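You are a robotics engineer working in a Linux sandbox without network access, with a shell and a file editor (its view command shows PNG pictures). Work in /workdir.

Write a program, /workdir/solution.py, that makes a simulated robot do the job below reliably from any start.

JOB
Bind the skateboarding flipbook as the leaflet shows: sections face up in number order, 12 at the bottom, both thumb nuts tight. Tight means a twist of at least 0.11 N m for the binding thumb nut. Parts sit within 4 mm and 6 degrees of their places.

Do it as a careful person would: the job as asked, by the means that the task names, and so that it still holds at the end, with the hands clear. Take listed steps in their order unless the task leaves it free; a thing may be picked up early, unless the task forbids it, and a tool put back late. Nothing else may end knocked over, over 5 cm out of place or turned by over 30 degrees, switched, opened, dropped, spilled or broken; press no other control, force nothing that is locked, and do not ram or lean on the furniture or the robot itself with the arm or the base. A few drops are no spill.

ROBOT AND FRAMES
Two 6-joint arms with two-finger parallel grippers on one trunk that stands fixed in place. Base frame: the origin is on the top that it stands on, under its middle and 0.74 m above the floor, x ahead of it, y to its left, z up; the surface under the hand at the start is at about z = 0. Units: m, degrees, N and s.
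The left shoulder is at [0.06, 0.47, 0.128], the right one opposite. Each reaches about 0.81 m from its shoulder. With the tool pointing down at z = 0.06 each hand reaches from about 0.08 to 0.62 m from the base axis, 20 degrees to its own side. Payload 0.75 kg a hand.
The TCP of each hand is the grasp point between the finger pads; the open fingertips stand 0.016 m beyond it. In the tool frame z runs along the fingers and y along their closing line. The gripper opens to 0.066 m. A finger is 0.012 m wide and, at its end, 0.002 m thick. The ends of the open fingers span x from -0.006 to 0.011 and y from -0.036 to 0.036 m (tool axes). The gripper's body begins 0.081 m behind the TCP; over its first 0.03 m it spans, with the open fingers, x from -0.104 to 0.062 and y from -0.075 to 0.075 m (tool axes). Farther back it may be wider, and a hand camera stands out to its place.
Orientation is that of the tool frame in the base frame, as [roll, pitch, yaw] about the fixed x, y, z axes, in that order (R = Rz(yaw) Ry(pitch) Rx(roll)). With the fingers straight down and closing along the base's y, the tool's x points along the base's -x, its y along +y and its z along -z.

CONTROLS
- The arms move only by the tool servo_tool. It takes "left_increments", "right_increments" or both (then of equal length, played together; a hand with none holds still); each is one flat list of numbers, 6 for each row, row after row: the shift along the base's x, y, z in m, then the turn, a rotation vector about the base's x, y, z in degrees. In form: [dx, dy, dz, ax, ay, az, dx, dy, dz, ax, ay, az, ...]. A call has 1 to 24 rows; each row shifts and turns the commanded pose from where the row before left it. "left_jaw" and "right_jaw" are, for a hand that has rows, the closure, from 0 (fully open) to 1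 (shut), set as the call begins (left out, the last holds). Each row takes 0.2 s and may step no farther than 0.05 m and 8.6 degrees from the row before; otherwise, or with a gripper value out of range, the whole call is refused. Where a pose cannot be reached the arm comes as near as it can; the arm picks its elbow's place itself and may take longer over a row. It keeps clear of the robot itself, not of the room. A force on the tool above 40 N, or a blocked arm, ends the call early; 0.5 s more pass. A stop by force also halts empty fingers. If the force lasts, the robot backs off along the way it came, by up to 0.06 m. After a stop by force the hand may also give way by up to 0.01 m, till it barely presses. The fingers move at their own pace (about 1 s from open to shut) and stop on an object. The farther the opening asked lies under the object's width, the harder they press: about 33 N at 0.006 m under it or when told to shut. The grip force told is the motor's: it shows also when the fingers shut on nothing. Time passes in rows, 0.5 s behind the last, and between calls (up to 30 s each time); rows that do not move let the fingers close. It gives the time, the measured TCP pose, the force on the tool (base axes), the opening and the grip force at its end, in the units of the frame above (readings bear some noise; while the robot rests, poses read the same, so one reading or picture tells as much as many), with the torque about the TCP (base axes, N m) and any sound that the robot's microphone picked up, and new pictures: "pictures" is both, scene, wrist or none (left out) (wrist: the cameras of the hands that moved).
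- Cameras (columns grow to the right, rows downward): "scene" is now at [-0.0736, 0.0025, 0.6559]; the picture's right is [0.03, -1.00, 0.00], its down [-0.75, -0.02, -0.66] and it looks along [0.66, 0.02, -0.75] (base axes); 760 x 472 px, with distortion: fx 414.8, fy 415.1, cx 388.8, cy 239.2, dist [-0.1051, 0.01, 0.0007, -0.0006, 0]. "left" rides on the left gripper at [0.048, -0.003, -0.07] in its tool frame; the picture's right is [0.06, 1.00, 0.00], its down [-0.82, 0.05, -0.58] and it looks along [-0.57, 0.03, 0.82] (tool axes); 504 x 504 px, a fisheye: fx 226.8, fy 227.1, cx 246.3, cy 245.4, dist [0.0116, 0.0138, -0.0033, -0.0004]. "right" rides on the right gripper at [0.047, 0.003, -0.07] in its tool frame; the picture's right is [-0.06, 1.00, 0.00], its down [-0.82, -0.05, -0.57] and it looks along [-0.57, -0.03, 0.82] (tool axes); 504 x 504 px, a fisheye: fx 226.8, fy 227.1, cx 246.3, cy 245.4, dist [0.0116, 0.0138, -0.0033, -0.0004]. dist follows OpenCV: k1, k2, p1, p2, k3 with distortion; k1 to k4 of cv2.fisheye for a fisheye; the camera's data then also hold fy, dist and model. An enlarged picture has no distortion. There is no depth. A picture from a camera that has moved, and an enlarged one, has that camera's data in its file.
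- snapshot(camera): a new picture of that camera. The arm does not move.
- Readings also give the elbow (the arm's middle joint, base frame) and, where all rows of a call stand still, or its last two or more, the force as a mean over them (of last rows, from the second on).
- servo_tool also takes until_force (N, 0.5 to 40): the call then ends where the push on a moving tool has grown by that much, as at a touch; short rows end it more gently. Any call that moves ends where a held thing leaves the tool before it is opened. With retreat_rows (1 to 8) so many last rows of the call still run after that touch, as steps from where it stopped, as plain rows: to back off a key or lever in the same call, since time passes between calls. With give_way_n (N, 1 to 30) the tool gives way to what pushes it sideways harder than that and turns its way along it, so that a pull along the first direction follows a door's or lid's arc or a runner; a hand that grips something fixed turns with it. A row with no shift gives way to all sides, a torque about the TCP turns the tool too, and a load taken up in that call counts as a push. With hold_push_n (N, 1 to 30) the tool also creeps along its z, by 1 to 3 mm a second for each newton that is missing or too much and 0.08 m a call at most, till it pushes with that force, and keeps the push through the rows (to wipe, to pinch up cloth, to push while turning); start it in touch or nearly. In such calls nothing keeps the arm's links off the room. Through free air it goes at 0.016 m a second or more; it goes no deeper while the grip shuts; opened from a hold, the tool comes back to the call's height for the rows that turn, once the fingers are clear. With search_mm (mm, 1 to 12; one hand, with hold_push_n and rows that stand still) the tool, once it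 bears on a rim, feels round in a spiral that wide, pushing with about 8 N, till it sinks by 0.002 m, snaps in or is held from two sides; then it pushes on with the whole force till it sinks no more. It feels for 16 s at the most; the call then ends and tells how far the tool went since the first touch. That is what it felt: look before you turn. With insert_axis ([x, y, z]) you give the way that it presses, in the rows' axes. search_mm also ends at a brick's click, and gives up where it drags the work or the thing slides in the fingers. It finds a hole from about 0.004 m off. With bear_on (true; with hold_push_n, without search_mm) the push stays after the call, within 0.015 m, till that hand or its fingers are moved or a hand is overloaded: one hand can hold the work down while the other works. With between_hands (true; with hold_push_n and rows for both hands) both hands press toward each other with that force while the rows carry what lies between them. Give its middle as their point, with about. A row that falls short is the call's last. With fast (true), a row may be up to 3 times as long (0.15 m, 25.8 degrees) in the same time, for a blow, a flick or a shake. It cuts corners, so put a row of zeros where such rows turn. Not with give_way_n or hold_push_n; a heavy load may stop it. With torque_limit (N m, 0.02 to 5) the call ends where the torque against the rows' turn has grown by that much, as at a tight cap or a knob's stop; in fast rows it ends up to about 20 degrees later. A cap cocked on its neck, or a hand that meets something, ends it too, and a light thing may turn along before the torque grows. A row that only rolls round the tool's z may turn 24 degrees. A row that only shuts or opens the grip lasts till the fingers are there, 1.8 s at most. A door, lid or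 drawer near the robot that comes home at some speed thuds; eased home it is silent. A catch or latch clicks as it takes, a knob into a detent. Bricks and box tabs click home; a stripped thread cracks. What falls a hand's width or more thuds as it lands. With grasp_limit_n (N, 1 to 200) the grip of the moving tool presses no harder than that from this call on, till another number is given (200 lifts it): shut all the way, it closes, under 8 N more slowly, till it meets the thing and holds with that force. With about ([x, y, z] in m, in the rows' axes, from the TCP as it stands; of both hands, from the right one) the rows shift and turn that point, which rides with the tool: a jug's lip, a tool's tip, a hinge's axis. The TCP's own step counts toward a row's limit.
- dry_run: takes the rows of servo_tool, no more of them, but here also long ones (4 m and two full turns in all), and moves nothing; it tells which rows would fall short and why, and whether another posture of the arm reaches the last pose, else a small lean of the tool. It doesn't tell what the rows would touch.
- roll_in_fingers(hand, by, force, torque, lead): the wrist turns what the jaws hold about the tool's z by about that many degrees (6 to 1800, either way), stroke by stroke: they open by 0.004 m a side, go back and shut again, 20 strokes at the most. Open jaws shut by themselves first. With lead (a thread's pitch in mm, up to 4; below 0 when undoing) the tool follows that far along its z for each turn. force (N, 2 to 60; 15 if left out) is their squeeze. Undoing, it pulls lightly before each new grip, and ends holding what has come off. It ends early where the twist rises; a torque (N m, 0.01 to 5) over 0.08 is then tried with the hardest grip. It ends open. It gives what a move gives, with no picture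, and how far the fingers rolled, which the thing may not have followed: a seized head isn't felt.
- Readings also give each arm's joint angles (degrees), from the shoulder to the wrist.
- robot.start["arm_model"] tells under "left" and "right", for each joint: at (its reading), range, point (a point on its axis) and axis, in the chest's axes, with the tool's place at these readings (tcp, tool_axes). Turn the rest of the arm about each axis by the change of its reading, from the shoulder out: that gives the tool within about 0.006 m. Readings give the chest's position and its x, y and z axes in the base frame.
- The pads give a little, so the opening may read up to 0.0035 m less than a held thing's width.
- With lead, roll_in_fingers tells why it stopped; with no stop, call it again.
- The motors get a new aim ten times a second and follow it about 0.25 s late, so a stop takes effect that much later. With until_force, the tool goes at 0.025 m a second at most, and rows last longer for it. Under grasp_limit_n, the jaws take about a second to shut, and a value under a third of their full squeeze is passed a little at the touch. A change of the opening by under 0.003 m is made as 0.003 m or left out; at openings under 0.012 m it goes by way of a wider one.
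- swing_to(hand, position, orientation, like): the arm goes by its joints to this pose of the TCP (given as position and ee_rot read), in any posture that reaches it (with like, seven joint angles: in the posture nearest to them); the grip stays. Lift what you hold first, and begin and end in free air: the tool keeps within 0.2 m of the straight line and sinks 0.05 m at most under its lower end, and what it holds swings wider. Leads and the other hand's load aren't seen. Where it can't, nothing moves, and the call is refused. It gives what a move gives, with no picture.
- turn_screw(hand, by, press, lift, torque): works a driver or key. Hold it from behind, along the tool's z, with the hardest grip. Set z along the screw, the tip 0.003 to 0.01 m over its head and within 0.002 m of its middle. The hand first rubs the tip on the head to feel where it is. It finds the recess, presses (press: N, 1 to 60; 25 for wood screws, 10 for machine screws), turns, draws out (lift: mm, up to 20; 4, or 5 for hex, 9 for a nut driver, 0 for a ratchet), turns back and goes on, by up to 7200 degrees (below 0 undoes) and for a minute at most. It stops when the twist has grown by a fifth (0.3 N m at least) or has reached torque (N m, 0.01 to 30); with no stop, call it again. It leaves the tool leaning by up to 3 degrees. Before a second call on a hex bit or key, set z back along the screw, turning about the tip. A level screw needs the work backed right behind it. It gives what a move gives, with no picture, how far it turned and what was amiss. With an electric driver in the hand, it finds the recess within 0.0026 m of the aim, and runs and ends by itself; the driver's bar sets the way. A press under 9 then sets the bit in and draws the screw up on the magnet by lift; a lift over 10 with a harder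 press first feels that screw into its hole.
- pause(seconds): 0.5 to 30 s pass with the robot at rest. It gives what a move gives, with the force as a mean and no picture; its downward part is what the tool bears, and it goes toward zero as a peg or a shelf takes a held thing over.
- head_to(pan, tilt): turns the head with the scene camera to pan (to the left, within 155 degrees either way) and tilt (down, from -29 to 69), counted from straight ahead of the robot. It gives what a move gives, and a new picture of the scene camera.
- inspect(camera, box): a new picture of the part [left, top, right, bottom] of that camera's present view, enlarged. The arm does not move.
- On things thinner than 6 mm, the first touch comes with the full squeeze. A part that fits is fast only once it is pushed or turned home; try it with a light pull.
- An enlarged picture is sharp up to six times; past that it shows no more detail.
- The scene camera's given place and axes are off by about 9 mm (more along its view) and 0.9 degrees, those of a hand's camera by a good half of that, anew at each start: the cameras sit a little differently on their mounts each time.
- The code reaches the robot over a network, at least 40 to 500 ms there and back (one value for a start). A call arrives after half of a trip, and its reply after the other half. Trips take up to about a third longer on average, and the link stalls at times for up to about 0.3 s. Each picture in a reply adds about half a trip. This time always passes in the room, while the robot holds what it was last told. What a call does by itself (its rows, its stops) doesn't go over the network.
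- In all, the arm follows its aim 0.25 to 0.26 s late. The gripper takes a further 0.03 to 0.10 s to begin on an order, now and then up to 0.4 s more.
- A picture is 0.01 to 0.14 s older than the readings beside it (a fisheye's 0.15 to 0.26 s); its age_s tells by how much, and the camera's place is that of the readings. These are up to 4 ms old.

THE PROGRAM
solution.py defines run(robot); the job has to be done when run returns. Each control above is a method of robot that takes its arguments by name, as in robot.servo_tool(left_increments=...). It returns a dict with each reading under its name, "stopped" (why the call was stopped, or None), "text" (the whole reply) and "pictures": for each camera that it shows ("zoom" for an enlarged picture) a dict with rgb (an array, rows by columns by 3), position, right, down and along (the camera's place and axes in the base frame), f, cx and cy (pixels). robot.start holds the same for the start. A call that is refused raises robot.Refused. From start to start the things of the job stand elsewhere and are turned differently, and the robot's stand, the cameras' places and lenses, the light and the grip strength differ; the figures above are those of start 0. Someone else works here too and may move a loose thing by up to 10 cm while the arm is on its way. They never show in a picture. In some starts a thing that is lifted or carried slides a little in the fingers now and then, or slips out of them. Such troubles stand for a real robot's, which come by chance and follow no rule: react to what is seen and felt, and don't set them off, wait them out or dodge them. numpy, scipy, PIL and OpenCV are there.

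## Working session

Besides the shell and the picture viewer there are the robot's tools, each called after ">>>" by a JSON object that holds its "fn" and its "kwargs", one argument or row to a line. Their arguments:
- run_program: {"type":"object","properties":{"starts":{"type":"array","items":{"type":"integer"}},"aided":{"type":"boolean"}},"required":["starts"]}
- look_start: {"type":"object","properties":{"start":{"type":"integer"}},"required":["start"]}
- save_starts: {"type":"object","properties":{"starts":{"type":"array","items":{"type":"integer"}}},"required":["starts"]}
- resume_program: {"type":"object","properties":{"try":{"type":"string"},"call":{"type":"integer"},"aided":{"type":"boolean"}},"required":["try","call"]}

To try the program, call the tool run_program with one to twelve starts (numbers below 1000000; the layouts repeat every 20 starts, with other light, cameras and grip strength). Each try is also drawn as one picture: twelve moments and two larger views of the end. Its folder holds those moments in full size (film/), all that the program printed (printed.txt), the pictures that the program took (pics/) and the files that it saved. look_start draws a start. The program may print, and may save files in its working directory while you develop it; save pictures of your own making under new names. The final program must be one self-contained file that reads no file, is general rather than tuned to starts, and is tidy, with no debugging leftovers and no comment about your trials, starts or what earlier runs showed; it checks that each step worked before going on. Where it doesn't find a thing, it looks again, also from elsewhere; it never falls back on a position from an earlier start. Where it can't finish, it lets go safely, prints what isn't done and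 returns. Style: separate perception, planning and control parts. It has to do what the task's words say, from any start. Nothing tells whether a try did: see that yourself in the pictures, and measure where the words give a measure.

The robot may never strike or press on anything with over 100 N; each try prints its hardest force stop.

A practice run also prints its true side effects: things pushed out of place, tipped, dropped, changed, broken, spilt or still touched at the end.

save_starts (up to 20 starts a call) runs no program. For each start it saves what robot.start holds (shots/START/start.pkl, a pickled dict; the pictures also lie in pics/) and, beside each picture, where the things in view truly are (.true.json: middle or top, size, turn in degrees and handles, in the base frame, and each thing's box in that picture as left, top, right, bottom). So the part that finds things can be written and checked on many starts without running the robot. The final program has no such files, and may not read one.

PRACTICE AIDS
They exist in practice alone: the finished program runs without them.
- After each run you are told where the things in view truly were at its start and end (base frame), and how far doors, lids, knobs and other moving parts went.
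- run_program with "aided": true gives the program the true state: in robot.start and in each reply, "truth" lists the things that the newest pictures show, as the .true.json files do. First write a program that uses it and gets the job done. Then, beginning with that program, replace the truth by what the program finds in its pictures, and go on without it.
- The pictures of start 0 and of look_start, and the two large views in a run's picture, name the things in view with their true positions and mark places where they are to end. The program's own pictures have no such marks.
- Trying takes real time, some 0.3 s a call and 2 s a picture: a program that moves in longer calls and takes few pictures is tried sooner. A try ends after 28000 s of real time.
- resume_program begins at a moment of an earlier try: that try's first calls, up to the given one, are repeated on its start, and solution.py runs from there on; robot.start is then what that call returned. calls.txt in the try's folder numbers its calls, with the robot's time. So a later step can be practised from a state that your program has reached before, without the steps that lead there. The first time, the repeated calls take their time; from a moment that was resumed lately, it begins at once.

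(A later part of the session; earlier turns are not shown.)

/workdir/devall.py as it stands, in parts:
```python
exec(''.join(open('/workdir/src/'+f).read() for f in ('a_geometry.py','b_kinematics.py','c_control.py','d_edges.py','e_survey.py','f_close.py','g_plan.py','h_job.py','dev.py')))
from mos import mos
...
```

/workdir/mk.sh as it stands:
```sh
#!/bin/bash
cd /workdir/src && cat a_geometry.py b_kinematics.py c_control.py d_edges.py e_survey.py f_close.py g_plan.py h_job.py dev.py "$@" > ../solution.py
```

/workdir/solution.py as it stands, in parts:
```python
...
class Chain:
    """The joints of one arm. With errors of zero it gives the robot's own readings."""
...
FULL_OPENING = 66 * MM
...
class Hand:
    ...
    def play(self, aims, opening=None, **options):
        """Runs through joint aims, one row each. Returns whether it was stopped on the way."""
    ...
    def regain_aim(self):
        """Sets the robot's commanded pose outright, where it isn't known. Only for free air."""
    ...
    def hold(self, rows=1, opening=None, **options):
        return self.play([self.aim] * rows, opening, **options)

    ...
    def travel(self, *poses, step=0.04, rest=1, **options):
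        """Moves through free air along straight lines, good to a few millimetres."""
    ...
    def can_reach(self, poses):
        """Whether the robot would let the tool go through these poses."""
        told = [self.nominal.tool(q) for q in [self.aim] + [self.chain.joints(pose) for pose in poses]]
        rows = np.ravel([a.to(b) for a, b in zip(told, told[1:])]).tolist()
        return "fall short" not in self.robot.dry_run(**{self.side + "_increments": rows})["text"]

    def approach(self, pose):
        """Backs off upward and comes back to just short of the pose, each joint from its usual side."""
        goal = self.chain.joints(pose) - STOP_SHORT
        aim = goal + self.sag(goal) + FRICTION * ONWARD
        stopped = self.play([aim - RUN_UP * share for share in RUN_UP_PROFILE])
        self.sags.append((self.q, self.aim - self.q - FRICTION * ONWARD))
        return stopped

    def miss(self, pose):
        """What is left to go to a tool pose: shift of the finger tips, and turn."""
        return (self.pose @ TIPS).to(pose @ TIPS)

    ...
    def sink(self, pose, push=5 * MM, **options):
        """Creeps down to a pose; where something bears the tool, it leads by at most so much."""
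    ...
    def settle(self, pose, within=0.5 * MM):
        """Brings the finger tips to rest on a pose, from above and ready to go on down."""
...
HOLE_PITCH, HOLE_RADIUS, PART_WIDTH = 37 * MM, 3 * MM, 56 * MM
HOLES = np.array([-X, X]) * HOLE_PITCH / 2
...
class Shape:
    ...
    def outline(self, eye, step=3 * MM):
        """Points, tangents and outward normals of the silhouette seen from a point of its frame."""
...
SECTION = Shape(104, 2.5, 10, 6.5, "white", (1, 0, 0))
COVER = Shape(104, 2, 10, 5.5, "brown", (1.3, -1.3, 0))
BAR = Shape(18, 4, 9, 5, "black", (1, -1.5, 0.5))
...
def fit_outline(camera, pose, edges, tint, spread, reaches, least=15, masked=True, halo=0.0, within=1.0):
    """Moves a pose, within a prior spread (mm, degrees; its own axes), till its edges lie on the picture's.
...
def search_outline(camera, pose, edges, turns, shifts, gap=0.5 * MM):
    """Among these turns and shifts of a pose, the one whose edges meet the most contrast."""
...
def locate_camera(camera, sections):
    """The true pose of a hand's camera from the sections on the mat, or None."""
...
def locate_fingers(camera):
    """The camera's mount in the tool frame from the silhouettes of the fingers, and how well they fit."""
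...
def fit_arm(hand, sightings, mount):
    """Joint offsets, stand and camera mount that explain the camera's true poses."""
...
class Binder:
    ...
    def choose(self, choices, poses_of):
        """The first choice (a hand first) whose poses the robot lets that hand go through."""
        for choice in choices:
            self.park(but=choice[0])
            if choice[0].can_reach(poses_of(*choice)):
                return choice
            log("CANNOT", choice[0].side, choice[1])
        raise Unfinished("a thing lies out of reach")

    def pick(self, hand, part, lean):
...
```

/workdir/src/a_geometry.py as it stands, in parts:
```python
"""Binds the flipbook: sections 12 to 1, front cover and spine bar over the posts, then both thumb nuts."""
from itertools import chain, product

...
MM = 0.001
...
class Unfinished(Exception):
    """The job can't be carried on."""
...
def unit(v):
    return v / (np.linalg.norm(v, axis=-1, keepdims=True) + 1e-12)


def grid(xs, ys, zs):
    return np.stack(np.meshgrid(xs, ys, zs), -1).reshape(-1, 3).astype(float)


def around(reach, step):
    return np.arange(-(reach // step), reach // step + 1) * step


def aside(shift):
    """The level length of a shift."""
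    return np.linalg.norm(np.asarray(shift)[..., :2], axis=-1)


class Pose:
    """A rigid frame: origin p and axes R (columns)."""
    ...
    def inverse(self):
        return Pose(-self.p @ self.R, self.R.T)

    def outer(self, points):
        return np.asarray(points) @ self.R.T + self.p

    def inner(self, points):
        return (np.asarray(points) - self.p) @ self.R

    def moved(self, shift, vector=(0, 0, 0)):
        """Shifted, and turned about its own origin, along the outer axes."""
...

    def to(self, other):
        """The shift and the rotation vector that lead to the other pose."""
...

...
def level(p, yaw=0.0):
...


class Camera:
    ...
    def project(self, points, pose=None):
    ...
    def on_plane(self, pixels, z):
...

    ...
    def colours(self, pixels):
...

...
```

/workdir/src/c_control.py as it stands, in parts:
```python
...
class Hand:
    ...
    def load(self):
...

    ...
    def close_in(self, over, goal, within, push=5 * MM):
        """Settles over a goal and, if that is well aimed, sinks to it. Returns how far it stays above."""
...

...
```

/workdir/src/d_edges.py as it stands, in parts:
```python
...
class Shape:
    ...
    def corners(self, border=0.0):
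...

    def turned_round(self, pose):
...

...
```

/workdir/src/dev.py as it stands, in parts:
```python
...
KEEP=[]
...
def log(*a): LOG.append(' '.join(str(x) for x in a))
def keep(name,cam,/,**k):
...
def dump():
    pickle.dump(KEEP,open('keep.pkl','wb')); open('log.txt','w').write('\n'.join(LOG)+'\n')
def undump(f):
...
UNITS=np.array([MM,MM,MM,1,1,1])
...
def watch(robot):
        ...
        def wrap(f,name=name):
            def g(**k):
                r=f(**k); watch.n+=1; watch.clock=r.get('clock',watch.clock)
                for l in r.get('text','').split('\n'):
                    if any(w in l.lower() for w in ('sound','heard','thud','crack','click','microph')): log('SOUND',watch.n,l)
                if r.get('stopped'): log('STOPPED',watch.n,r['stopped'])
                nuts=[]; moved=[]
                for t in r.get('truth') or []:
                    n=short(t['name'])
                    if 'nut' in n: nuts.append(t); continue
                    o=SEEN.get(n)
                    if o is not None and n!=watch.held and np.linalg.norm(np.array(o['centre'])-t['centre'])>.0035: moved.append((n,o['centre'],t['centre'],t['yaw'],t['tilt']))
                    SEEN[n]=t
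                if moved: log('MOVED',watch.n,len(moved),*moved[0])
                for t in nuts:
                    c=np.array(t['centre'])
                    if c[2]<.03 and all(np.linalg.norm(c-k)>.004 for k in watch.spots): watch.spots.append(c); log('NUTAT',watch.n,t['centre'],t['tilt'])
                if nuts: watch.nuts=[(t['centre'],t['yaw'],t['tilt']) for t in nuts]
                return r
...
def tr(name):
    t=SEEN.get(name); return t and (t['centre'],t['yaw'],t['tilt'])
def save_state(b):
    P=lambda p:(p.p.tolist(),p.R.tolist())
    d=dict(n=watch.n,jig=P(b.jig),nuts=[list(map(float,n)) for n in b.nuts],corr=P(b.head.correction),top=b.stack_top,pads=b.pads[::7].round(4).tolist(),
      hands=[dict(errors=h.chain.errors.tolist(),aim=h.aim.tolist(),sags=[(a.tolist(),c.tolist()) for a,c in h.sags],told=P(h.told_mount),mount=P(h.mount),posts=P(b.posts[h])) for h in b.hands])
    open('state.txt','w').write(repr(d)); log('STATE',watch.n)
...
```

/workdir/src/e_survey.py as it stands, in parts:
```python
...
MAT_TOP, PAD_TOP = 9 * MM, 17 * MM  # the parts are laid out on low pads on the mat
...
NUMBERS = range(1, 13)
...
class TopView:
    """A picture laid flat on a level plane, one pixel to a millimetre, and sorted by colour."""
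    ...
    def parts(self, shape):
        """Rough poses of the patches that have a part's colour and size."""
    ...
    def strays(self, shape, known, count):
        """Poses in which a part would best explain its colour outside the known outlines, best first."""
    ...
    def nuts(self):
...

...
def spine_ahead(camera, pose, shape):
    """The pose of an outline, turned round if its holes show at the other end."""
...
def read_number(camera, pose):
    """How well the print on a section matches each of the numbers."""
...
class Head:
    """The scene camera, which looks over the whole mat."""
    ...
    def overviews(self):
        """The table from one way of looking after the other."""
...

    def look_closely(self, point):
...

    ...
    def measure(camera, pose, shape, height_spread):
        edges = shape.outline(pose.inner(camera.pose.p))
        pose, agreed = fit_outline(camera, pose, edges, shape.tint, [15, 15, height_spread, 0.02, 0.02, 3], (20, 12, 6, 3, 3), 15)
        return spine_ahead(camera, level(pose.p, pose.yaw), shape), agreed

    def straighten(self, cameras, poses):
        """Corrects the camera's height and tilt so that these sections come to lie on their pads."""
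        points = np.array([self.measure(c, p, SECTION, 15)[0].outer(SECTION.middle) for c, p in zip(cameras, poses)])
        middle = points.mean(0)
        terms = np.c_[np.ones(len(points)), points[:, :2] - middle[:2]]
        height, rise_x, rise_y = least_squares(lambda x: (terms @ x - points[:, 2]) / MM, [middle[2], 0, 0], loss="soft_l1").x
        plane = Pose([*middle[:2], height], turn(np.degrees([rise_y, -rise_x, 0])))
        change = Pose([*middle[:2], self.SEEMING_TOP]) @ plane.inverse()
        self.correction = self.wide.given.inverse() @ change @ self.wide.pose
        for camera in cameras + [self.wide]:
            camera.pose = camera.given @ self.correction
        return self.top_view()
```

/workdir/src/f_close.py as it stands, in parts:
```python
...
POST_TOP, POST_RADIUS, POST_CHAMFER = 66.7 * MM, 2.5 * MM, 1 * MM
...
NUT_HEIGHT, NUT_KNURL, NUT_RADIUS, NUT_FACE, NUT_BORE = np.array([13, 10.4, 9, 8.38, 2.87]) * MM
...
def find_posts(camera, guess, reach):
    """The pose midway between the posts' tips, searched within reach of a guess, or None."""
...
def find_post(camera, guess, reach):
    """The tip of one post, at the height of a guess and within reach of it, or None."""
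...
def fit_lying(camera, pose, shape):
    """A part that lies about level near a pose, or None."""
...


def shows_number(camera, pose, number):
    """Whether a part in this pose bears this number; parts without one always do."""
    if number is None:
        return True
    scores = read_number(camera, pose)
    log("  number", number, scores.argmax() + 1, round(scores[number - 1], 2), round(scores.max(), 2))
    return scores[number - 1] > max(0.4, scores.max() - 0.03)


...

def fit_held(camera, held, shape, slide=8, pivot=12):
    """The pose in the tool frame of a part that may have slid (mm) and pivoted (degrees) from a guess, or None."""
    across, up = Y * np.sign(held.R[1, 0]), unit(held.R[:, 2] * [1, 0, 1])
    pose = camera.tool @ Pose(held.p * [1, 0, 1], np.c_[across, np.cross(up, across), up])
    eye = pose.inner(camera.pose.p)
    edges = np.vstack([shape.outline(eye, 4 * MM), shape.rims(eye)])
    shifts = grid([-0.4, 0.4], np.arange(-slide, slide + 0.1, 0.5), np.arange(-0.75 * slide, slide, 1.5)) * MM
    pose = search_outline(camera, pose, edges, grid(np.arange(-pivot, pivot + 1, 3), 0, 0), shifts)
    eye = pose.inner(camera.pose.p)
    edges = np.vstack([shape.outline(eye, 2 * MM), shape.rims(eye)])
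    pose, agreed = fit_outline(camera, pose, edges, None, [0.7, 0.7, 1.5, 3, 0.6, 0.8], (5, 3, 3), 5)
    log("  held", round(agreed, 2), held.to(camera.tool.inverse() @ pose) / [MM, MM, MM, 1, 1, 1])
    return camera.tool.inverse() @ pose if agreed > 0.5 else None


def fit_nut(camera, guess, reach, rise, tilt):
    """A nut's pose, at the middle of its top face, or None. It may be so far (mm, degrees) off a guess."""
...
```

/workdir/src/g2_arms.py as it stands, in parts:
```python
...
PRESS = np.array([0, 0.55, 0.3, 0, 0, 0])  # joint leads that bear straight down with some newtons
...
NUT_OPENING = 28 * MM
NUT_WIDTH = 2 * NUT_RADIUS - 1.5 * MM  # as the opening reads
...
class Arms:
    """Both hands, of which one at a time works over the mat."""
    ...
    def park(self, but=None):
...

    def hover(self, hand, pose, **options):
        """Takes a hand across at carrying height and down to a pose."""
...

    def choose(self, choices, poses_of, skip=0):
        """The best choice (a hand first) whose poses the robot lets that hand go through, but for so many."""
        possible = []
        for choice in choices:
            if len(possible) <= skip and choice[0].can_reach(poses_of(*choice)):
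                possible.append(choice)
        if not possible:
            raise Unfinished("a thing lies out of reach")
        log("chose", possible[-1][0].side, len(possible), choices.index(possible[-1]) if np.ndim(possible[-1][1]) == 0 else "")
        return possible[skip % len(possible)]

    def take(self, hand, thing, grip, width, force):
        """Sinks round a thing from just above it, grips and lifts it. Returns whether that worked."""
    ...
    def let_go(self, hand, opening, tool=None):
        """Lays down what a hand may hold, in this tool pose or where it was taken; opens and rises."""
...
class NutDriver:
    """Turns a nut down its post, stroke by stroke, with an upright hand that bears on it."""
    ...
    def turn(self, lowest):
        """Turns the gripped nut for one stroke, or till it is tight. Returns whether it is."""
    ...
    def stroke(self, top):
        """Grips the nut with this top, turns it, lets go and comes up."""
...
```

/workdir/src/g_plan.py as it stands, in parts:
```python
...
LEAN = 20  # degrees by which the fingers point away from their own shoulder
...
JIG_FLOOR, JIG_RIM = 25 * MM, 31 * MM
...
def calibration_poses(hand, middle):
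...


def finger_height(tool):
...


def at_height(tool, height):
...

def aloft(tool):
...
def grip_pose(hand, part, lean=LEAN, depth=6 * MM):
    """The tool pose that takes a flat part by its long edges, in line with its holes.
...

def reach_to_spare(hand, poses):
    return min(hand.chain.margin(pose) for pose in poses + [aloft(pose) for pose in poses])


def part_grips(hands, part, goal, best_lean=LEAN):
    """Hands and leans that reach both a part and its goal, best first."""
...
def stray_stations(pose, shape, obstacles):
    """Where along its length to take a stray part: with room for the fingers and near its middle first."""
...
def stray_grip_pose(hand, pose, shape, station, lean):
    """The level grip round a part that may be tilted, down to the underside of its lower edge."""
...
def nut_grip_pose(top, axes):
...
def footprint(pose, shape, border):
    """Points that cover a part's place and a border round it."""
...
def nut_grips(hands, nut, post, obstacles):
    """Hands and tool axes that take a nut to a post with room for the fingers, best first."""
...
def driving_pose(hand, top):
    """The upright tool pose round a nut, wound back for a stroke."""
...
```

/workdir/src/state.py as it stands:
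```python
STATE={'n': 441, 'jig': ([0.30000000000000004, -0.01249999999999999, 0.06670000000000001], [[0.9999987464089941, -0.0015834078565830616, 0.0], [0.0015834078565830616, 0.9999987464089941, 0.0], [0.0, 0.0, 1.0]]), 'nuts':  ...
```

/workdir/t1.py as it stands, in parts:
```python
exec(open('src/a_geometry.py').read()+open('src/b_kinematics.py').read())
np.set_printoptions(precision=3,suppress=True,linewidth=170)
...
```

```bash
cd /workdir; python - <<'E'
def sub(p,*pairs):
    s=open(p).read()
    for a,b in pairs:
        assert s.count(a)==1,(p,a,s.count(a))
        s=s.replace(a,b)
    open(p,'w').write(s)
sub('src/g2_arms.py',
('''            if len(possible) <= skip and choice[0].can_reach(poses_of(*choice)):
                possible.append(choice)
''','''            self.park(but=choice[0])
            if choice[0].can_reach(poses_of(*choice)):
                possible.append(choice)
            if len(possible) > skip:
                break
'''),
('''        log("chose", possible[-1][0].side, len(possible), choices.index(possible[-1]) if np.ndim(possible[-1][1]) == 0 else "")
''',''))
s=open('src/f_close.py').read()
a=s.index('def shows_number'); b=s.index('def fit_held(')
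s=s[:a]+'''def looks_like(camera, pose, part):
    """Whether the face in this pose has a part's colour and bears its number."""
    shape = part.shape
    face = pose.outer(shape.middle + grid(around(10, 4) * MM, around(0.3, 0.1) * shape.length, 0))
    red, _, blue = np.median(camera.colours(camera.project(face)), 0) + 4
    log("  warmth", round((red - blue) / (red + blue), 2))
    if (red > 1.4 * blue) != (shape is COVER):
        return False
    if part.number is None:
        return True
    scores = read_number(camera, pose)
    log("  number", part.number, scores.argmax() + 1, round(scores[part.number - 1], 2), round(scores.max(), 2))
    return scores[part.number - 1] > max(0.5, scores.max() - 0.02)


def lies_in_place(camera, place, part):
    """Whether a part lies on top of the stack, at its place."""
    pose, agreed = fit_outline(camera, place, part.shape.outline(place.inner(camera.pose.p)), None,
                               [1.5, 1.5, 0.5, 0.2, 0.2, 1], (6, 4, 3, 3), 8, halo=0.5, within=1.2)
    log("  in place", round(agreed, 2), aside(pose.outer(HOLES) - place.outer(HOLES)) / MM)
    return agreed > 0.7 and aside(pose.outer(HOLES) - place.outer(HOLES)).max() < 4 * MM and looks_like(camera, pose, part)


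def seek_lying(camera, guess, part, heights):
    """A part that lies anyhow, tilted too, with its middle at about one of these heights near a guess, or None."""
    shape = part.shape
    edges = shape.outline(guess.inner(camera.pose.p), 5 * MM) - [shape.middle, 0 * Z, 0 * Z]
    middle, yaws, shifts = guess.outer(shape.middle), grid(0, 0, around(18, 3)), grid(*[around(18, 2)] * 2, 0) * MM
    fits = []
    for height, pitch, roll in product(heights, around(18, 9), around(12, 12)):
        start = level([*middle[:2], height], guess.yaw) @ Pose(R=turn([pitch, roll, 0]))
        start = search_outline(camera, start, edges[::2], yaws, shifts, 1.5 * MM)
        fits.append(fit_outline(camera, start, edges, None, [3, 3, 5, 5, 5, 3], (7, 4, 3), 8))
    for pose, agreed in sorted(fits, key=lambda fit: -fit[1])[:12]:
        pose = spine_ahead(camera, pose @ Pose(-shape.middle), shape)
        log("  sought", round(agreed, 2), pose.outer(shape.middle) / MM, round(pose.yaw, 1), round(pose.tilt, 1))
        for pose in (pose, shape.turned_round(pose)):
            if agreed > (0.5 if part.number else 0.7) and looks_like(camera, pose, part):
                return pose
    return None


'''+s[b:]
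open('src/f_close.py','w').write(s)
E
cat > src/h_job.py <<'E'
# ---------------------------------------------------------------- the job

class Part:
    def __init__(self, name, shape, number=None):
        self.name, self.shape, self.number = name, shape, number
        self.home = self.pose = None  # as it was laid out on its pad, and where it was last

    @property
    def at_home(self):
        shift = self.pose.outer(self.shape.middle) - self.home.outer(self.shape.middle)
        return aside(shift) < 20 * MM and abs(shift[2]) < 4 * MM and self.pose.tilt < 4


class Scene:
    """What is known of the things on the table, and the looking that keeps it true."""

    def __init__(self, robot, arms):
        self.head, self.arms = Head(robot), arms
        self.loose = [Part(f"section {n}", SECTION, n) for n in reversed(NUMBERS)]  # in the order of binding
        self.loose += [Part("front cover", COVER), Part("spine bar", BAR)]
        self.nuts, self.pads, self.jig = [], None, None
        self.posts = {}  # as each hand sees them
        self.stack_top = JIG_FLOOR

    def survey(self):
        """Finds the jig and all the parts with the head."""
        self.arms.park()
        if not any(self.read_layout(view) for view in self.head.overviews()):
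            raise Unfinished("the jig and the parts aren't all to be seen")
        for part in self.loose:
            part.home = part.pose
        self.pads = np.vstack([footprint(part.home, part.shape, -5 * MM) for part in self.loose])

    def read_layout(self, view):
        head, rough = self.head, view.parts(SECTION)
        if len(rough) != len(NUMBERS):
            return False
        cameras = [head.look_closely(pose.outer(SECTION.middle)) for pose in rough]
        view = head.straighten(cameras, rough)
        better, jig = view.parts(SECTION), view.jig()
        if jig is None or len(better) != len(rough):
            return False
        poses = [head.measure(camera, min(better, key=lambda other: aside(other.p - pose.p)), SECTION, 0.01)
                 for camera, pose in zip(cameras, rough)]
        scores = np.array([read_number(camera, pose) for camera, pose in zip(cameras, poses)])
        for found, number in zip(*linear_sum_assignment(-scores[:, ::-1])):
            self.loose[number].pose = poses[found]
        self.jig = level([*jig.outer(-SECTION.middle)[:2], POST_TOP], np.median([pose.yaw for pose in poses]))
        for part in self.loose[len(NUMBERS):]:
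            found = view.parts(part.shape) or view.strays(part.shape, self.outlines(part), 1)
            if not found:
                return False
            pose = level([*found[0].p[:2], PAD_TOP + part.shape.thickness], found[0].yaw)
            part.pose = head.measure(head.look_closely(pose.outer(part.shape.middle)), pose, part.shape, 0.01)
        self.nuts = self.free_nuts(view)
        return True

    def calibrate(self, hand):
        """Learns where a hand and its camera truly are from views of the sections, and finds the posts."""
        sections = [part.pose for part in self.loose if part.shape is SECTION]
        sightings, mounts = [], []
        self.arms.park(but=hand)
        views = calibration_poses(hand, np.mean([pose.outer(SECTION.middle) for pose in sections], 0))
        for pose in views + [pose.moved([-0.02, 0.02, 0.02]) for pose in views]:
            hand.travel(pose, rest=2)
            camera = hand.look()
            mount, agreed = locate_fingers(camera)
            if agreed > 0.8:
                mounts.append(hand.told_mount.to(mount))
            place = locate_camera(camera, sections)
            if place is not None:
                sightings.append((camera.q, place))
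            if len(sightings) >= len(views) and len(mounts) > 2:
                break
        if len(sightings) < 3 or not mounts:
            raise Unfinished(f"the {hand.side} hand's camera can't be calibrated")
        hand.chain, hand.mount = fit_arm(hand, sightings, hand.told_mount.moved(*np.split(np.median(mounts, 0), 2)))
        for shift in np.array([[0, -20, 25], [10, 0, 35], [-10, -35, 45]]) * MM:
            hand.travel(grip_pose(hand, self.jig.moved(shift)), rest=2)
            self.posts[hand] = find_posts(hand.look_closely(self.jig.p), self.jig, 20 * MM)
            if self.posts[hand] is not None:
                log("posts", hand.side, self.jig.to(self.posts[hand]) / UNITS)
                return
        raise Unfinished("the posts aren't to be seen")

    def place_for(self, hand, part):
        """A part's pose on top of the stack."""
        return self.posts[hand].moved(Z * (self.stack_top + part.shape.thickness - POST_TOP))

    def outlines(self, but):
        """The corners of the jig, the stack and the other loose parts."""
        book = [self.jig.moved(Z * (z - POST_TOP)).outer(SECTION.corners(border))
                for z, border in ((PAD_TOP, 14 * MM), (self.stack_top, 4 * MM))]
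        return book + [part.pose.outer(part.shape.corners(3 * MM)) for part in self.loose if part.pose and part is not but]

    def obstacles(self, but=None):
        """Points on what is in the way of the fingers."""
        others = [footprint(part.pose, part.shape, 0) for part in self.loose if part is not but]
        book = footprint(self.jig.moved(Z * (self.stack_top - 5 * MM - POST_TOP)), SECTION, 9 * MM)
        return np.vstack([self.pads, book, footprint(self.jig, BAR, 0)] + others)

    def guesses(self, part):
        """Where a part may be: where it was last, else wherever the head sees its like."""
        yield level(part.pose.p, part.pose.yaw)
        self.arms.park()
        for view in self.head.overviews():
            for pose in view.strays(part.shape, self.outlines(part), 2):
                yield spine_ahead(self.head.look_closely(pose.outer(part.shape.middle)), pose, part.shape)
            self.arms.park()

    def seek(self, part):
        """Finds a part anew. Returns the hand that saw it."""
        for guess in self.guesses(part):
            above = level([*guess.p[:2], POST_TOP], guess.yaw)
            try:
                hand, lean = self.arms.choose(part_grips(self.arms.hands, above, above), lambda *grip: [viewing_pose(*grip, above)])
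            except Unfinished:
                continue
            self.arms.hover(hand, viewing_pose(hand, lean, above), opening=FULL_OPENING)
            heights = [5 * MM, 13 * MM, 21 * MM]
            if aside(guess.outer(part.shape.middle) - self.jig.outer(SECTION.middle)) < 100 * MM:
                heights += list(np.arange(JIG_RIM, POST_TOP + 8 * MM, 8 * MM))
            camera = hand.look()
            keep("seek", camera, guess=guess, name=part.name, heights=heights, truth=tr(part.name))
            log("SEEK", part.name, guess.outer(part.shape.middle) / MM, round(guess.yaw), tr(part.name))
            pose = seek_lying(camera, guess, part, heights)
            if pose is not None:
                part.pose = pose
                return hand
        raise Unfinished(f"the {part.name} is nowhere to be seen face up")

    def free_nuts(self, view):
        """The tops of the nuts that lie on the mat or on the book."""
        tops = []
        for pixel in (view.camera.project(place) for place in view.nuts()):
            high = view.camera.on_plane(pixel, self.stack_top + NUT_HEIGHT / 2)
            if not (np.abs(self.jig.inner(high) - SECTION.middle) < SECTION.corners()[0] - SECTION.middle)[:2].all():
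                tops.append(view.camera.on_plane(pixel, MAT_TOP + 0.7 * NUT_HEIGHT) + Z * 0.3 * NUT_HEIGHT)
            elif aside(self.jig.outer(HOLES) - high).min() > 15 * MM:
                tops.append(high + Z * (NUT_HEIGHT / 2 - BAR.thickness))
        log("nuts", np.array(tops) / MM)
        return tops

    def seek_nuts(self, hand, count):
        """Finds so many loose nuts anew: from where a hand is, else with the head."""
        camera = hand.look()
        keep("nuts", camera)
        self.nuts = self.free_nuts(TopView(camera, hand.pose.p, (0.18, 0.18)))
        if len(self.nuts) < count:
            self.arms.park()
            for view in self.head.overviews():
                self.nuts = max(self.nuts, self.free_nuts(view), key=len)
                if len(self.nuts) >= count:
                    break


class Stacker:
    """Threads the flat parts over the posts."""

    def __init__(self, arms, scene):
        self.arms, self.scene = arms, scene

    def stack(self, part):
        scene, failed_picks = self.scene, 0
        watch.held = part.name  # dev
        for _ in range(10):
            at_home, threaded = part.at_home, False
            hand, lean = self.choose_grip(part, scene.jig if at_home else part.home, LEAN if at_home else 0, failed_picks)
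            log("==", part.name, hand.side, lean, watch.n, watch.clock, "" if at_home else "STRAY")
            try:
                if not at_home:
                    failed_picks = 0 if self.bring_home(hand, lean, part, failed_picks) else failed_picks + 1
                elif self.pick(hand, lean, part):
                    threaded = self.thread(hand, part)
                else:
                    failed_picks += 1
            except Slipped:
                part.pose = hand.load
                log("SLIPPED", watch.n, part.pose.p / MM, tr(part.name))
            self.arms.let_go(hand, FULL_OPENING)
            if threaded:
                hand.hold()
                part.pose = scene.place_for(hand, part)
                camera = hand.look()
                keep("done", camera, name=part.name, posts=scene.posts[hand], top=scene.stack_top)
                threaded = lies_in_place(camera, part.pose, part)
            if not threaded:
                log("FAILED", hand.opening, tr(part.name))
                holes = scene.posts[scene.seek(part)].inner(part.pose.outer(HOLES))
                threaded = aside(holes - HOLES).max() < 3.5 * MM and holes[:, 2].max() < -MM
            if threaded:
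                log("done", tr(part.name))
                scene.loose.remove(part)
                scene.stack_top += part.shape.thickness
                return
        raise Unfinished(f"the {part.name} won't go over the posts")

    def choose_grip(self, part, goal, best_lean, skip):
        pose = level(part.pose.p, part.pose.yaw)

        def poses_of(hand, lean):
            grip, release = (grip_pose(hand, place, lean) for place in (pose, goal))
            return [aloft(grip), grip, aloft(grip), aloft(release), at_height(release, JIG_FLOOR)]

        return self.arms.choose(part_grips(self.arms.hands, pose, goal, best_lean), poses_of, skip)

    def bring_home(self, hand, lean, part, failures):
        """Lays a stray part back on its pad, where the fingers can get round it. Returns whether it was taken."""
        stations = stray_stations(part.pose, part.shape, self.scene.obstacles(but=part))
        station = stations[failures % len(stations)]
        grip = stray_grip_pose(hand, part.pose, part.shape, station, lean)
        clear = at_height(grip, part.pose.outer(part.shape.corners())[:, 2].max() + 6 * MM)
        self.arms.hover(hand, clear.moved(Z * 20 * MM), opening=FULL_OPENING)
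        hand.settle(clear, MM)
        lying = level([*part.pose.p[:2], finger_height(grip) + part.shape.thickness], part.pose.yaw)
        if not self.arms.take(hand, lying, grip, PART_WIDTH, 15):
            return False
        self.arms.let_go(hand, FULL_OPENING, part.home.moved(Z * MM) @ hand.held.inverse())
        part.pose = part.home
        return True

    def pick(self, hand, lean, part):
        """Takes a part up from its pad. Returns whether it is in the hand."""
        part.pose = level(part.pose.p, part.pose.yaw)
        self.arms.hover(hand, grip_pose(hand, part.pose, lean).moved(Z * 35 * MM), opening=FULL_OPENING)
        for look in range(4):
            camera = hand.look()
            pose = fit_lying(camera, part.pose, part.shape)
            if pose is None:
                keep("absent", camera, part=part.pose, name=part.name)
                return False
            log("card", part.pose.to(pose) / UNITS)
            part.pose, grip = pose, grip_pose(hand, pose, lean, part.shape.grip_depth)
            clear = at_height(grip, pose.p[2] + 4 * MM)
            if np.linalg.norm(hand.miss(clear)[:3]) > 3 * MM or aside(hand.miss(clear)) > 1.8 * MM:
                hand.settle(clear, 1.2 * MM)
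            else:
                break
        return part.at_home and self.arms.take(hand, part.pose, grip, PART_WIDTH, 15)

    @staticmethod
    def check_load(hand, part, closely=True):
        """Finds the held part anew in the fingers. Returns the picture, or None if it isn't found."""
        camera = hand.look_closely(hand.load.p) if closely else hand.look()
        keep("look", camera, held=hand.held, name=part.name)
        held = fit_held(camera, hand.held, part.shape) or fit_held(camera, hand.held, part.shape, 12, 36)
        hand.held = held or hand.held
        return held and camera

    def thread(self, hand, part):
        """Lowers a held part over the posts and lets it go. Returns whether it came so far."""
        scene, shape, taken = self.scene, part.shape, hand.held

        def tool_for(clearance, back=0.0):
            return scene.posts[hand] @ Pose([0, -back, shape.thickness + clearance]) @ hand.held.inverse()

        def well_held(camera):
            return camera is not None and np.linalg.norm(taken.to(hand.held)[3:]) < 16

        if not well_held(self.check_load(hand, part, closely=False)):
            return False
        fault("carry", hand)  # dev
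        self.arms.hover(hand, tool_for(20 * MM, 22 * MM))
        for _ in range(5):
            hand.approach(tool_for(5 * MM, 22 * MM))
            fault("beside", hand)  # dev
            camera = self.check_load(hand, part)
            if not well_held(camera):
                return False
            known, posts = scene.posts[hand], find_posts(camera, scene.posts[hand], 5 * MM)
            if posts is not None and abs(posts.p[2] - known.p[2]) < 3 * MM:
                log("posts", known.to(posts) / UNITS, posts.p / MM)
                scene.posts[hand] = level(posts.p + Z * 0.6 * (known.p - posts.p), posts.yaw)
            hand.travel(tool_for(14 * MM), rest=0)
            fault("over", hand)  # dev
            down = tool_for(-4.5 * MM)
            down = at_height(down, max(finger_height(down), scene.stack_top - 1.5 * MM))
            if hand.close_in(tool_for(3 * MM), down, 0.5 * MM, 2 * MM) < np.inf:
                log("on", hand.miss(down) / UNITS, hand.reply[hand.side + "_contact_force"])
                if self.check_load(hand, part) is None:
                    return False
                sunk = scene.posts[hand].p[2] + shape.thickness - hand.load.outer(HOLES)[:, 2]
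                log("sunk", sunk / MM, tr(part.name))
                if sunk.mean() > 2.3 * MM and sunk.min() > 1.8 * MM:
                    low = min(finger_height(hand.pose), max(JIG_RIM - 2 * MM, scene.stack_top))
                    hand.sink(at_height(hand.pose, low), 0)
                    hand.hold(4, opening=FULL_OPENING)
                    return True
            log("RETRY")
            hand.travel(hand.pose.moved(Z * 20 * MM), step=6 * MM)
            hand.regain_aim()
            hand.travel(tool_for(20 * MM, 22 * MM), rest=0)
        return False


class Fastener:
    """Screws the thumb nuts onto the posts."""

    def __init__(self, arms, scene):
        self.arms, self.scene = arms, scene
        self.bare = list(HOLES)  # the posts without a tight nut

    def fasten(self):
        scene, hole, hand = self.scene, self.bare[0], self.arms.hands[0]
        watch.held = None  # dev
        for attempt in range(6):
            if scene.nuts:
                hand, mounted = self.bring_nut(scene.nuts.pop(attempt % len(scene.nuts)), hole, attempt)
                if mounted and self.tighten(hole):
                    del self.bare[0]
                    return
            scene.seek_nuts(hand, len(self.bare))
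        raise Unfinished("no nut could be set on a post")

    @staticmethod
    def see_nut(hand, guess, reach=6, rise=4.5, tilt=10):
        camera = hand.look_closely(guess.p, 60)
        keep("nut", camera, guess=guess)
        return fit_nut(camera, guess, reach, rise, tilt)

    def bring_nut(self, top, hole, attempt):
        """Takes a nut to a post. Returns the hand, and whether the nut left it there."""
        scene, post = self.scene, self.scene.jig.outer(hole)
        obstacles = np.vstack([scene.obstacles()] + [nut + grid(*[around(8, 8)] * 2, 0) * MM for nut in scene.nuts])
        choices = nut_grips(self.arms.hands, top, post, obstacles[obstacles[:, 2] > top[2] - NUT_HEIGHT + 2 * MM])

        def poses_of(hand, axes):
            grip, release = (nut_grip_pose(place, axes) for place in (top, post + Z * NUT_HEIGHT))
            return [aloft(grip), grip, aloft(grip), aloft(release), release]

        hand, axes = self.arms.choose(choices, poses_of, attempt // 2)
        log("== nut", hand.side, axes[:, 0], watch.n, watch.clock)
        try:
            mounted = self.pick(hand, axes, top, 9 if attempt else 0.5) and self.set_on_post(hand, hole)
        except Slipped:
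            log("SLIPPED", watch.n, watch.nuts)
            mounted = aside(hand.load.p - post) < 10 * MM
        self.arms.let_go(hand, NUT_OPENING)
        return hand, mounted

    def pick(self, hand, axes, top, rise):
        """Takes a nut up whose height is known to within so many millimetres. Returns whether it is in the hand."""
        self.arms.hover(hand, nut_grip_pose(top, axes).moved(Z * 30 * MM), opening=NUT_OPENING + 4 * MM)
        for reach in (12, 3, 3, 3):
            nut = self.see_nut(hand, level(top), reach, min(rise, reach), 0.3)
            if nut is None:
                return False
            top, grip = nut.p, nut_grip_pose(nut.p, axes)
            clear = at_height(grip, top[2] + 4 * MM)
            if np.linalg.norm(hand.miss(clear)[:3]) > 3 * MM or aside(hand.miss(clear)) > 1.3 * MM:
                hand.settle(clear, 0.8 * MM)
            else:
                break
        return self.arms.take(hand, nut, grip, NUT_WIDTH, 20)

    def check_load(self, hand):
        """Finds the held nut anew in the fingers. Returns whether it is found."""
        nut = self.see_nut(hand, hand.load) or self.see_nut(hand, hand.load, 9, 9, 25)
        hand.held = hand.pose.inverse() @ nut if nut else hand.held
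        return nut is not None

    def set_on_post(self, hand, hole):
        """Sets the held nut on a post, whose thread catches it, and lets go. Returns whether it came so far."""
        post = self.scene.posts[hand].outer(hole)

        def tool_for(clearance, back=0.0):
            tool = level(post + Z * (NUT_HEIGHT + clearance), hand.load.yaw) @ hand.held.inverse()
            return tool.moved(-back * unit(tool.R[:, 0] * [1, 1, 0]))

        if not self.check_load(hand):
            return False
        fault("nut carry", hand)  # dev
        self.arms.hover(hand, tool_for(22 * MM, 20 * MM))
        for back, clearance in np.array([[20, 8], [26, 14], [20, 8], [16, 20]]) * MM:
            hand.approach(tool_for(clearance, back))
            fault("nut beside", hand)  # dev
            camera = hand.look_closely(post, 90)
            keep("post", camera, post=level(post))
            tip = find_post(camera, post, 5 * MM)
            log("post", tip is not None and (tip - post) / MM)
            if not self.check_load(hand):
                return False
            if tip is None:
                continue
            post = tip
            hand.travel(tool_for(22 * MM), rest=0)
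            over = tool_for(8 * MM)
            if hand.close_in(over, over.moved(-Z * 7.5 * MM), 0.5 * MM, 0) < np.inf:
                log("on", hand.miss(over.moved(-Z * 8 * MM)) / UNITS, watch.nuts)
                hand.play([hand.aim + 0.8 * PRESS] * 4)
                log("pressed", hand.miss(over.moved(-Z * 8 * MM)) / UNITS, watch.nuts)
                hand.play([hand.aim - 0.8 * PRESS] * 2)
                hand.hold(2, opening=NUT_OPENING)
                return True
        return False

    def tighten(self, hole):
        """Turns the nut on a post down till two strokes in a row find it tight. Returns False if there is none."""
        def top_for(hand):
            return self.scene.posts[hand].outer(hole) + Z * NUT_HEIGHT

        def poses_of(hand):
            grip = driving_pose(hand, top_for(hand))
            return [aloft(grip), grip.moved(-Z * 5 * MM)]

        hands = sorted(self.arms.hands, key=lambda hand: -reach_to_spare(hand, poses_of(hand)))
        hand, = self.arms.choose([(hand,) for hand in hands], poses_of)
        driver, top, tops, unseen = NutDriver(hand), top_for(hand), [], 0
        self.arms.hover(hand, driving_pose(hand, top).moved(Z * 22 * MM), opening=NUT_OPENING)
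        for _ in range(45):
            nut = self.see_nut(hand, level(top))
            unseen = unseen + 1 if nut is None else 0
            if unseen > 2:
                return False
            if nut is None:
                hand.travel(driving_pose(hand, top).moved(np.array([0, 0, 22]) * MM + (-1) ** unseen * 6 * MM * np.ones(3)), rest=2)
                continue
            if driver.stops > 1 and nut.tilt < 2.5:
                log("TWIST", watch.nuts, tr("spine bar"))
                return True
            if nut.tilt < 2.5 or not tops:
                tops.append(nut.p)
            top = np.r_[np.median(tops[-5:], 0)[:2], np.median(tops[-3:], 0)[2]]
            driver.stroke(top)
        raise Unfinished("a nut doesn't come tight")


def run(robot):
    watch(robot)  # dev
    arms = Arms(robot)
    scene = Scene(robot, arms)
    stacker, fastener = Stacker(arms, scene), Fastener(arms, scene)
    try:
        scene.survey()
        for hand in arms.hands:
            scene.calibrate(hand)
        while scene.loose:
            save_state(arms, scene, fastener)  # dev
            stacker.stack(scene.loose[0])
        while fastener.bare:
            save_state(arms, scene, fastener)  # dev
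            fastener.fasten()
    except (Unfinished, robot.Refused) as error:
        missing = [part.name for part in scene.loose] + ["thumb nut"] * len(fastener.bare)
        print(f"Stopped: {error}. Not bound: {', '.join(missing)}.")
        for hand in arms.hands:
            if hand.held_width:
                arms.let_go(hand, min(hand.held_width + 10 * MM, FULL_OPENING))
    finally:  # dev
        dump()  # dev
    arms.park()
E
python - <<'E'
def sub(p,*pairs):
    s=open(p).read()
    for a,b in pairs:
        assert s.count(a)==1,(p,a,s.count(a))
        s=s.replace(a,b)
    open(p,'w').write(s)
sub('src/e_survey.py',
('''        pose, agreed = fit_outline(camera, pose, edges, shape.tint, [15, 15, height_spread, 0.02, 0.02, 3], (20, 12, 6, 3, 3), 15)
        return spine_ahead(camera, level(pose.p, pose.yaw), shape), agreed''','''        pose, _ = fit_outline(camera, pose, edges, shape.tint, [15, 15, height_spread, 0.02, 0.02, 3], (20, 12, 6, 3, 3))
        return spine_ahead(camera, level(pose.p, pose.yaw), shape)'''),
('SECTION, 15)[0].outer','SECTION, 15).outer'))
sub('src/g_plan.py',
('''def reach_to_spare(''','''def viewing_pose(hand, lean, part):
    return aloft(grip_pose(hand, part, lean))


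def reach_to_spare('''))
sub('src/a_geometry.py',('import chain, product','import product'))
s=open('src/dev.py').read()
s=s[:s.index('def save_state')]
s=s.replace("if any(w in l.lower() for w in ('sound','heard','thud','crack','click','microph')): log('SOUND',watch.n,l)","if any(w in l.lower() for w in ('sound','heard','thud','crack','click','microph')) or ('short' in l and name!='dry_run'): log('SOUND',watch.n,l[:200])")
s=s.replace("pickle.dump(KEEP,open('keep.pkl','wb'));","pickle.dump(KEEP,open('keep.pkl','wb')); pickle.dump(PLANT,open('plant.pkl','wb')); open('states.txt','w').write(repr(STATES));")
s+='''PLANT=[]; STATES={}; FAULTS=[]
def plant(h,aims):
    if aims is not None: PLANT.append(dict(side=h.side,aim0=h.aim.copy(),q0=h.q.copy(),aims=np.array(aims),known=h.aim_known,t0=watch.clock))
    else: PLANT[-1].update(q=h.q.copy(),t=watch.clock,n=watch.n,force=h.reply[h.side+'_contact_force'],opening=h.opening)
def fault(where,hand):
    if FAULTS and FAULTS[0][0]==where:
        f=FAULTS.pop(0); log('FAULT',f)
        if len(f)>1: hand.travel(aloft(hand.pose).moved(np.array(f[1])*MM,f[2]),rest=2)
        w=hand.held_width; hand.hold(2,opening=min(w+.011,.066)); hand.hold(3,opening=.01); hand.held_width=w; hand.hold()
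def save_state(arms,s,f):
    P=lambda p:(p.p.tolist(),p.R.tolist())
    STATES[watch.n]=dict(jig=P(s.jig),nuts=[list(map(float,n)) for n in s.nuts],corr=P(s.head.correction),top=s.stack_top,pads=s.pads[::7].round(4).tolist(),bare=len(f.bare),
      loose=[(p.name,P(p.home),P(p.pose)) for p in s.loose],
      hands=[dict(errors=h.chain.errors.tolist(),aim=h.aim.tolist(),sags=[(a.round(2).tolist(),c.round(2).tolist()) for a,c in h.sags],told=P(h.told_mount),mount=P(h.mount),posts=P(s.posts[h])) for h in arms.hands])
    log('STATE',watch.n)
def resume(robot):
    d=STATE; watch(robot); arms=Arms(robot); s=Scene(robot,arms); f=Fastener(arms,s); f.bare=f.bare[2-d['bare']:]
    s.jig=Pose(*d['jig']); s.nuts=[np.array(n) for n in d['nuts']]; s.head.correction=Pose(*d['corr']); s.stack_top=d['top']; s.pads=np.array(d['pads'])
    s.loose=s.loose[len(s.loose)-len(d['loose']):]
    for p,(n,a,b) in zip(s.loose,d['loose']): p.home,p.pose=Pose(*a),Pose(*b)
    for h,e in zip(arms.hands,d['hands']):
        h.chain=Chain(h.side,e['errors']); h.sags=[(np.array(a),np.array(c)) for a,c in e['sags']]
        h.look(); h.told_mount=Pose(*e['told']); h.mount=Pose(*e['mount']); s.posts[h]=Pose(*e['posts'])
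    return arms,s,Stacker(arms,s),f
'''
open('src/dev.py','w').write(s)
E
sed -i 's/g_plan.py h_job/g_plan.py g2_arms.py h_job/' mk.sh; sed -i "s/'g_plan.py',/'g_plan.py','g2_arms.py',/" devall.py
cat > mkres.sh <<'E'
#!/bin/bash
# mkres.sh rundir call experiment
cd /workdir; python -c "print('STATE='+repr(eval(open('runs/$1/states.txt').read())[$2]))" > src/state.py; ./mk.sh state.py $3
E
rm src/x*.py; ./mk.sh; python -m pyflakes solution.py 2>&1 | head; ls shots | tr '\n' ' '; ls runs/026_start43/pics | head -5
```

```text
python3.13: No module named pyflakes
0 1 10 11 12 13 14 15 16 17 18 19 2 3 4 5 6 7 8 9 000_left.json
000_left.png
000_right.json
000_right.png
000_scene.json
```

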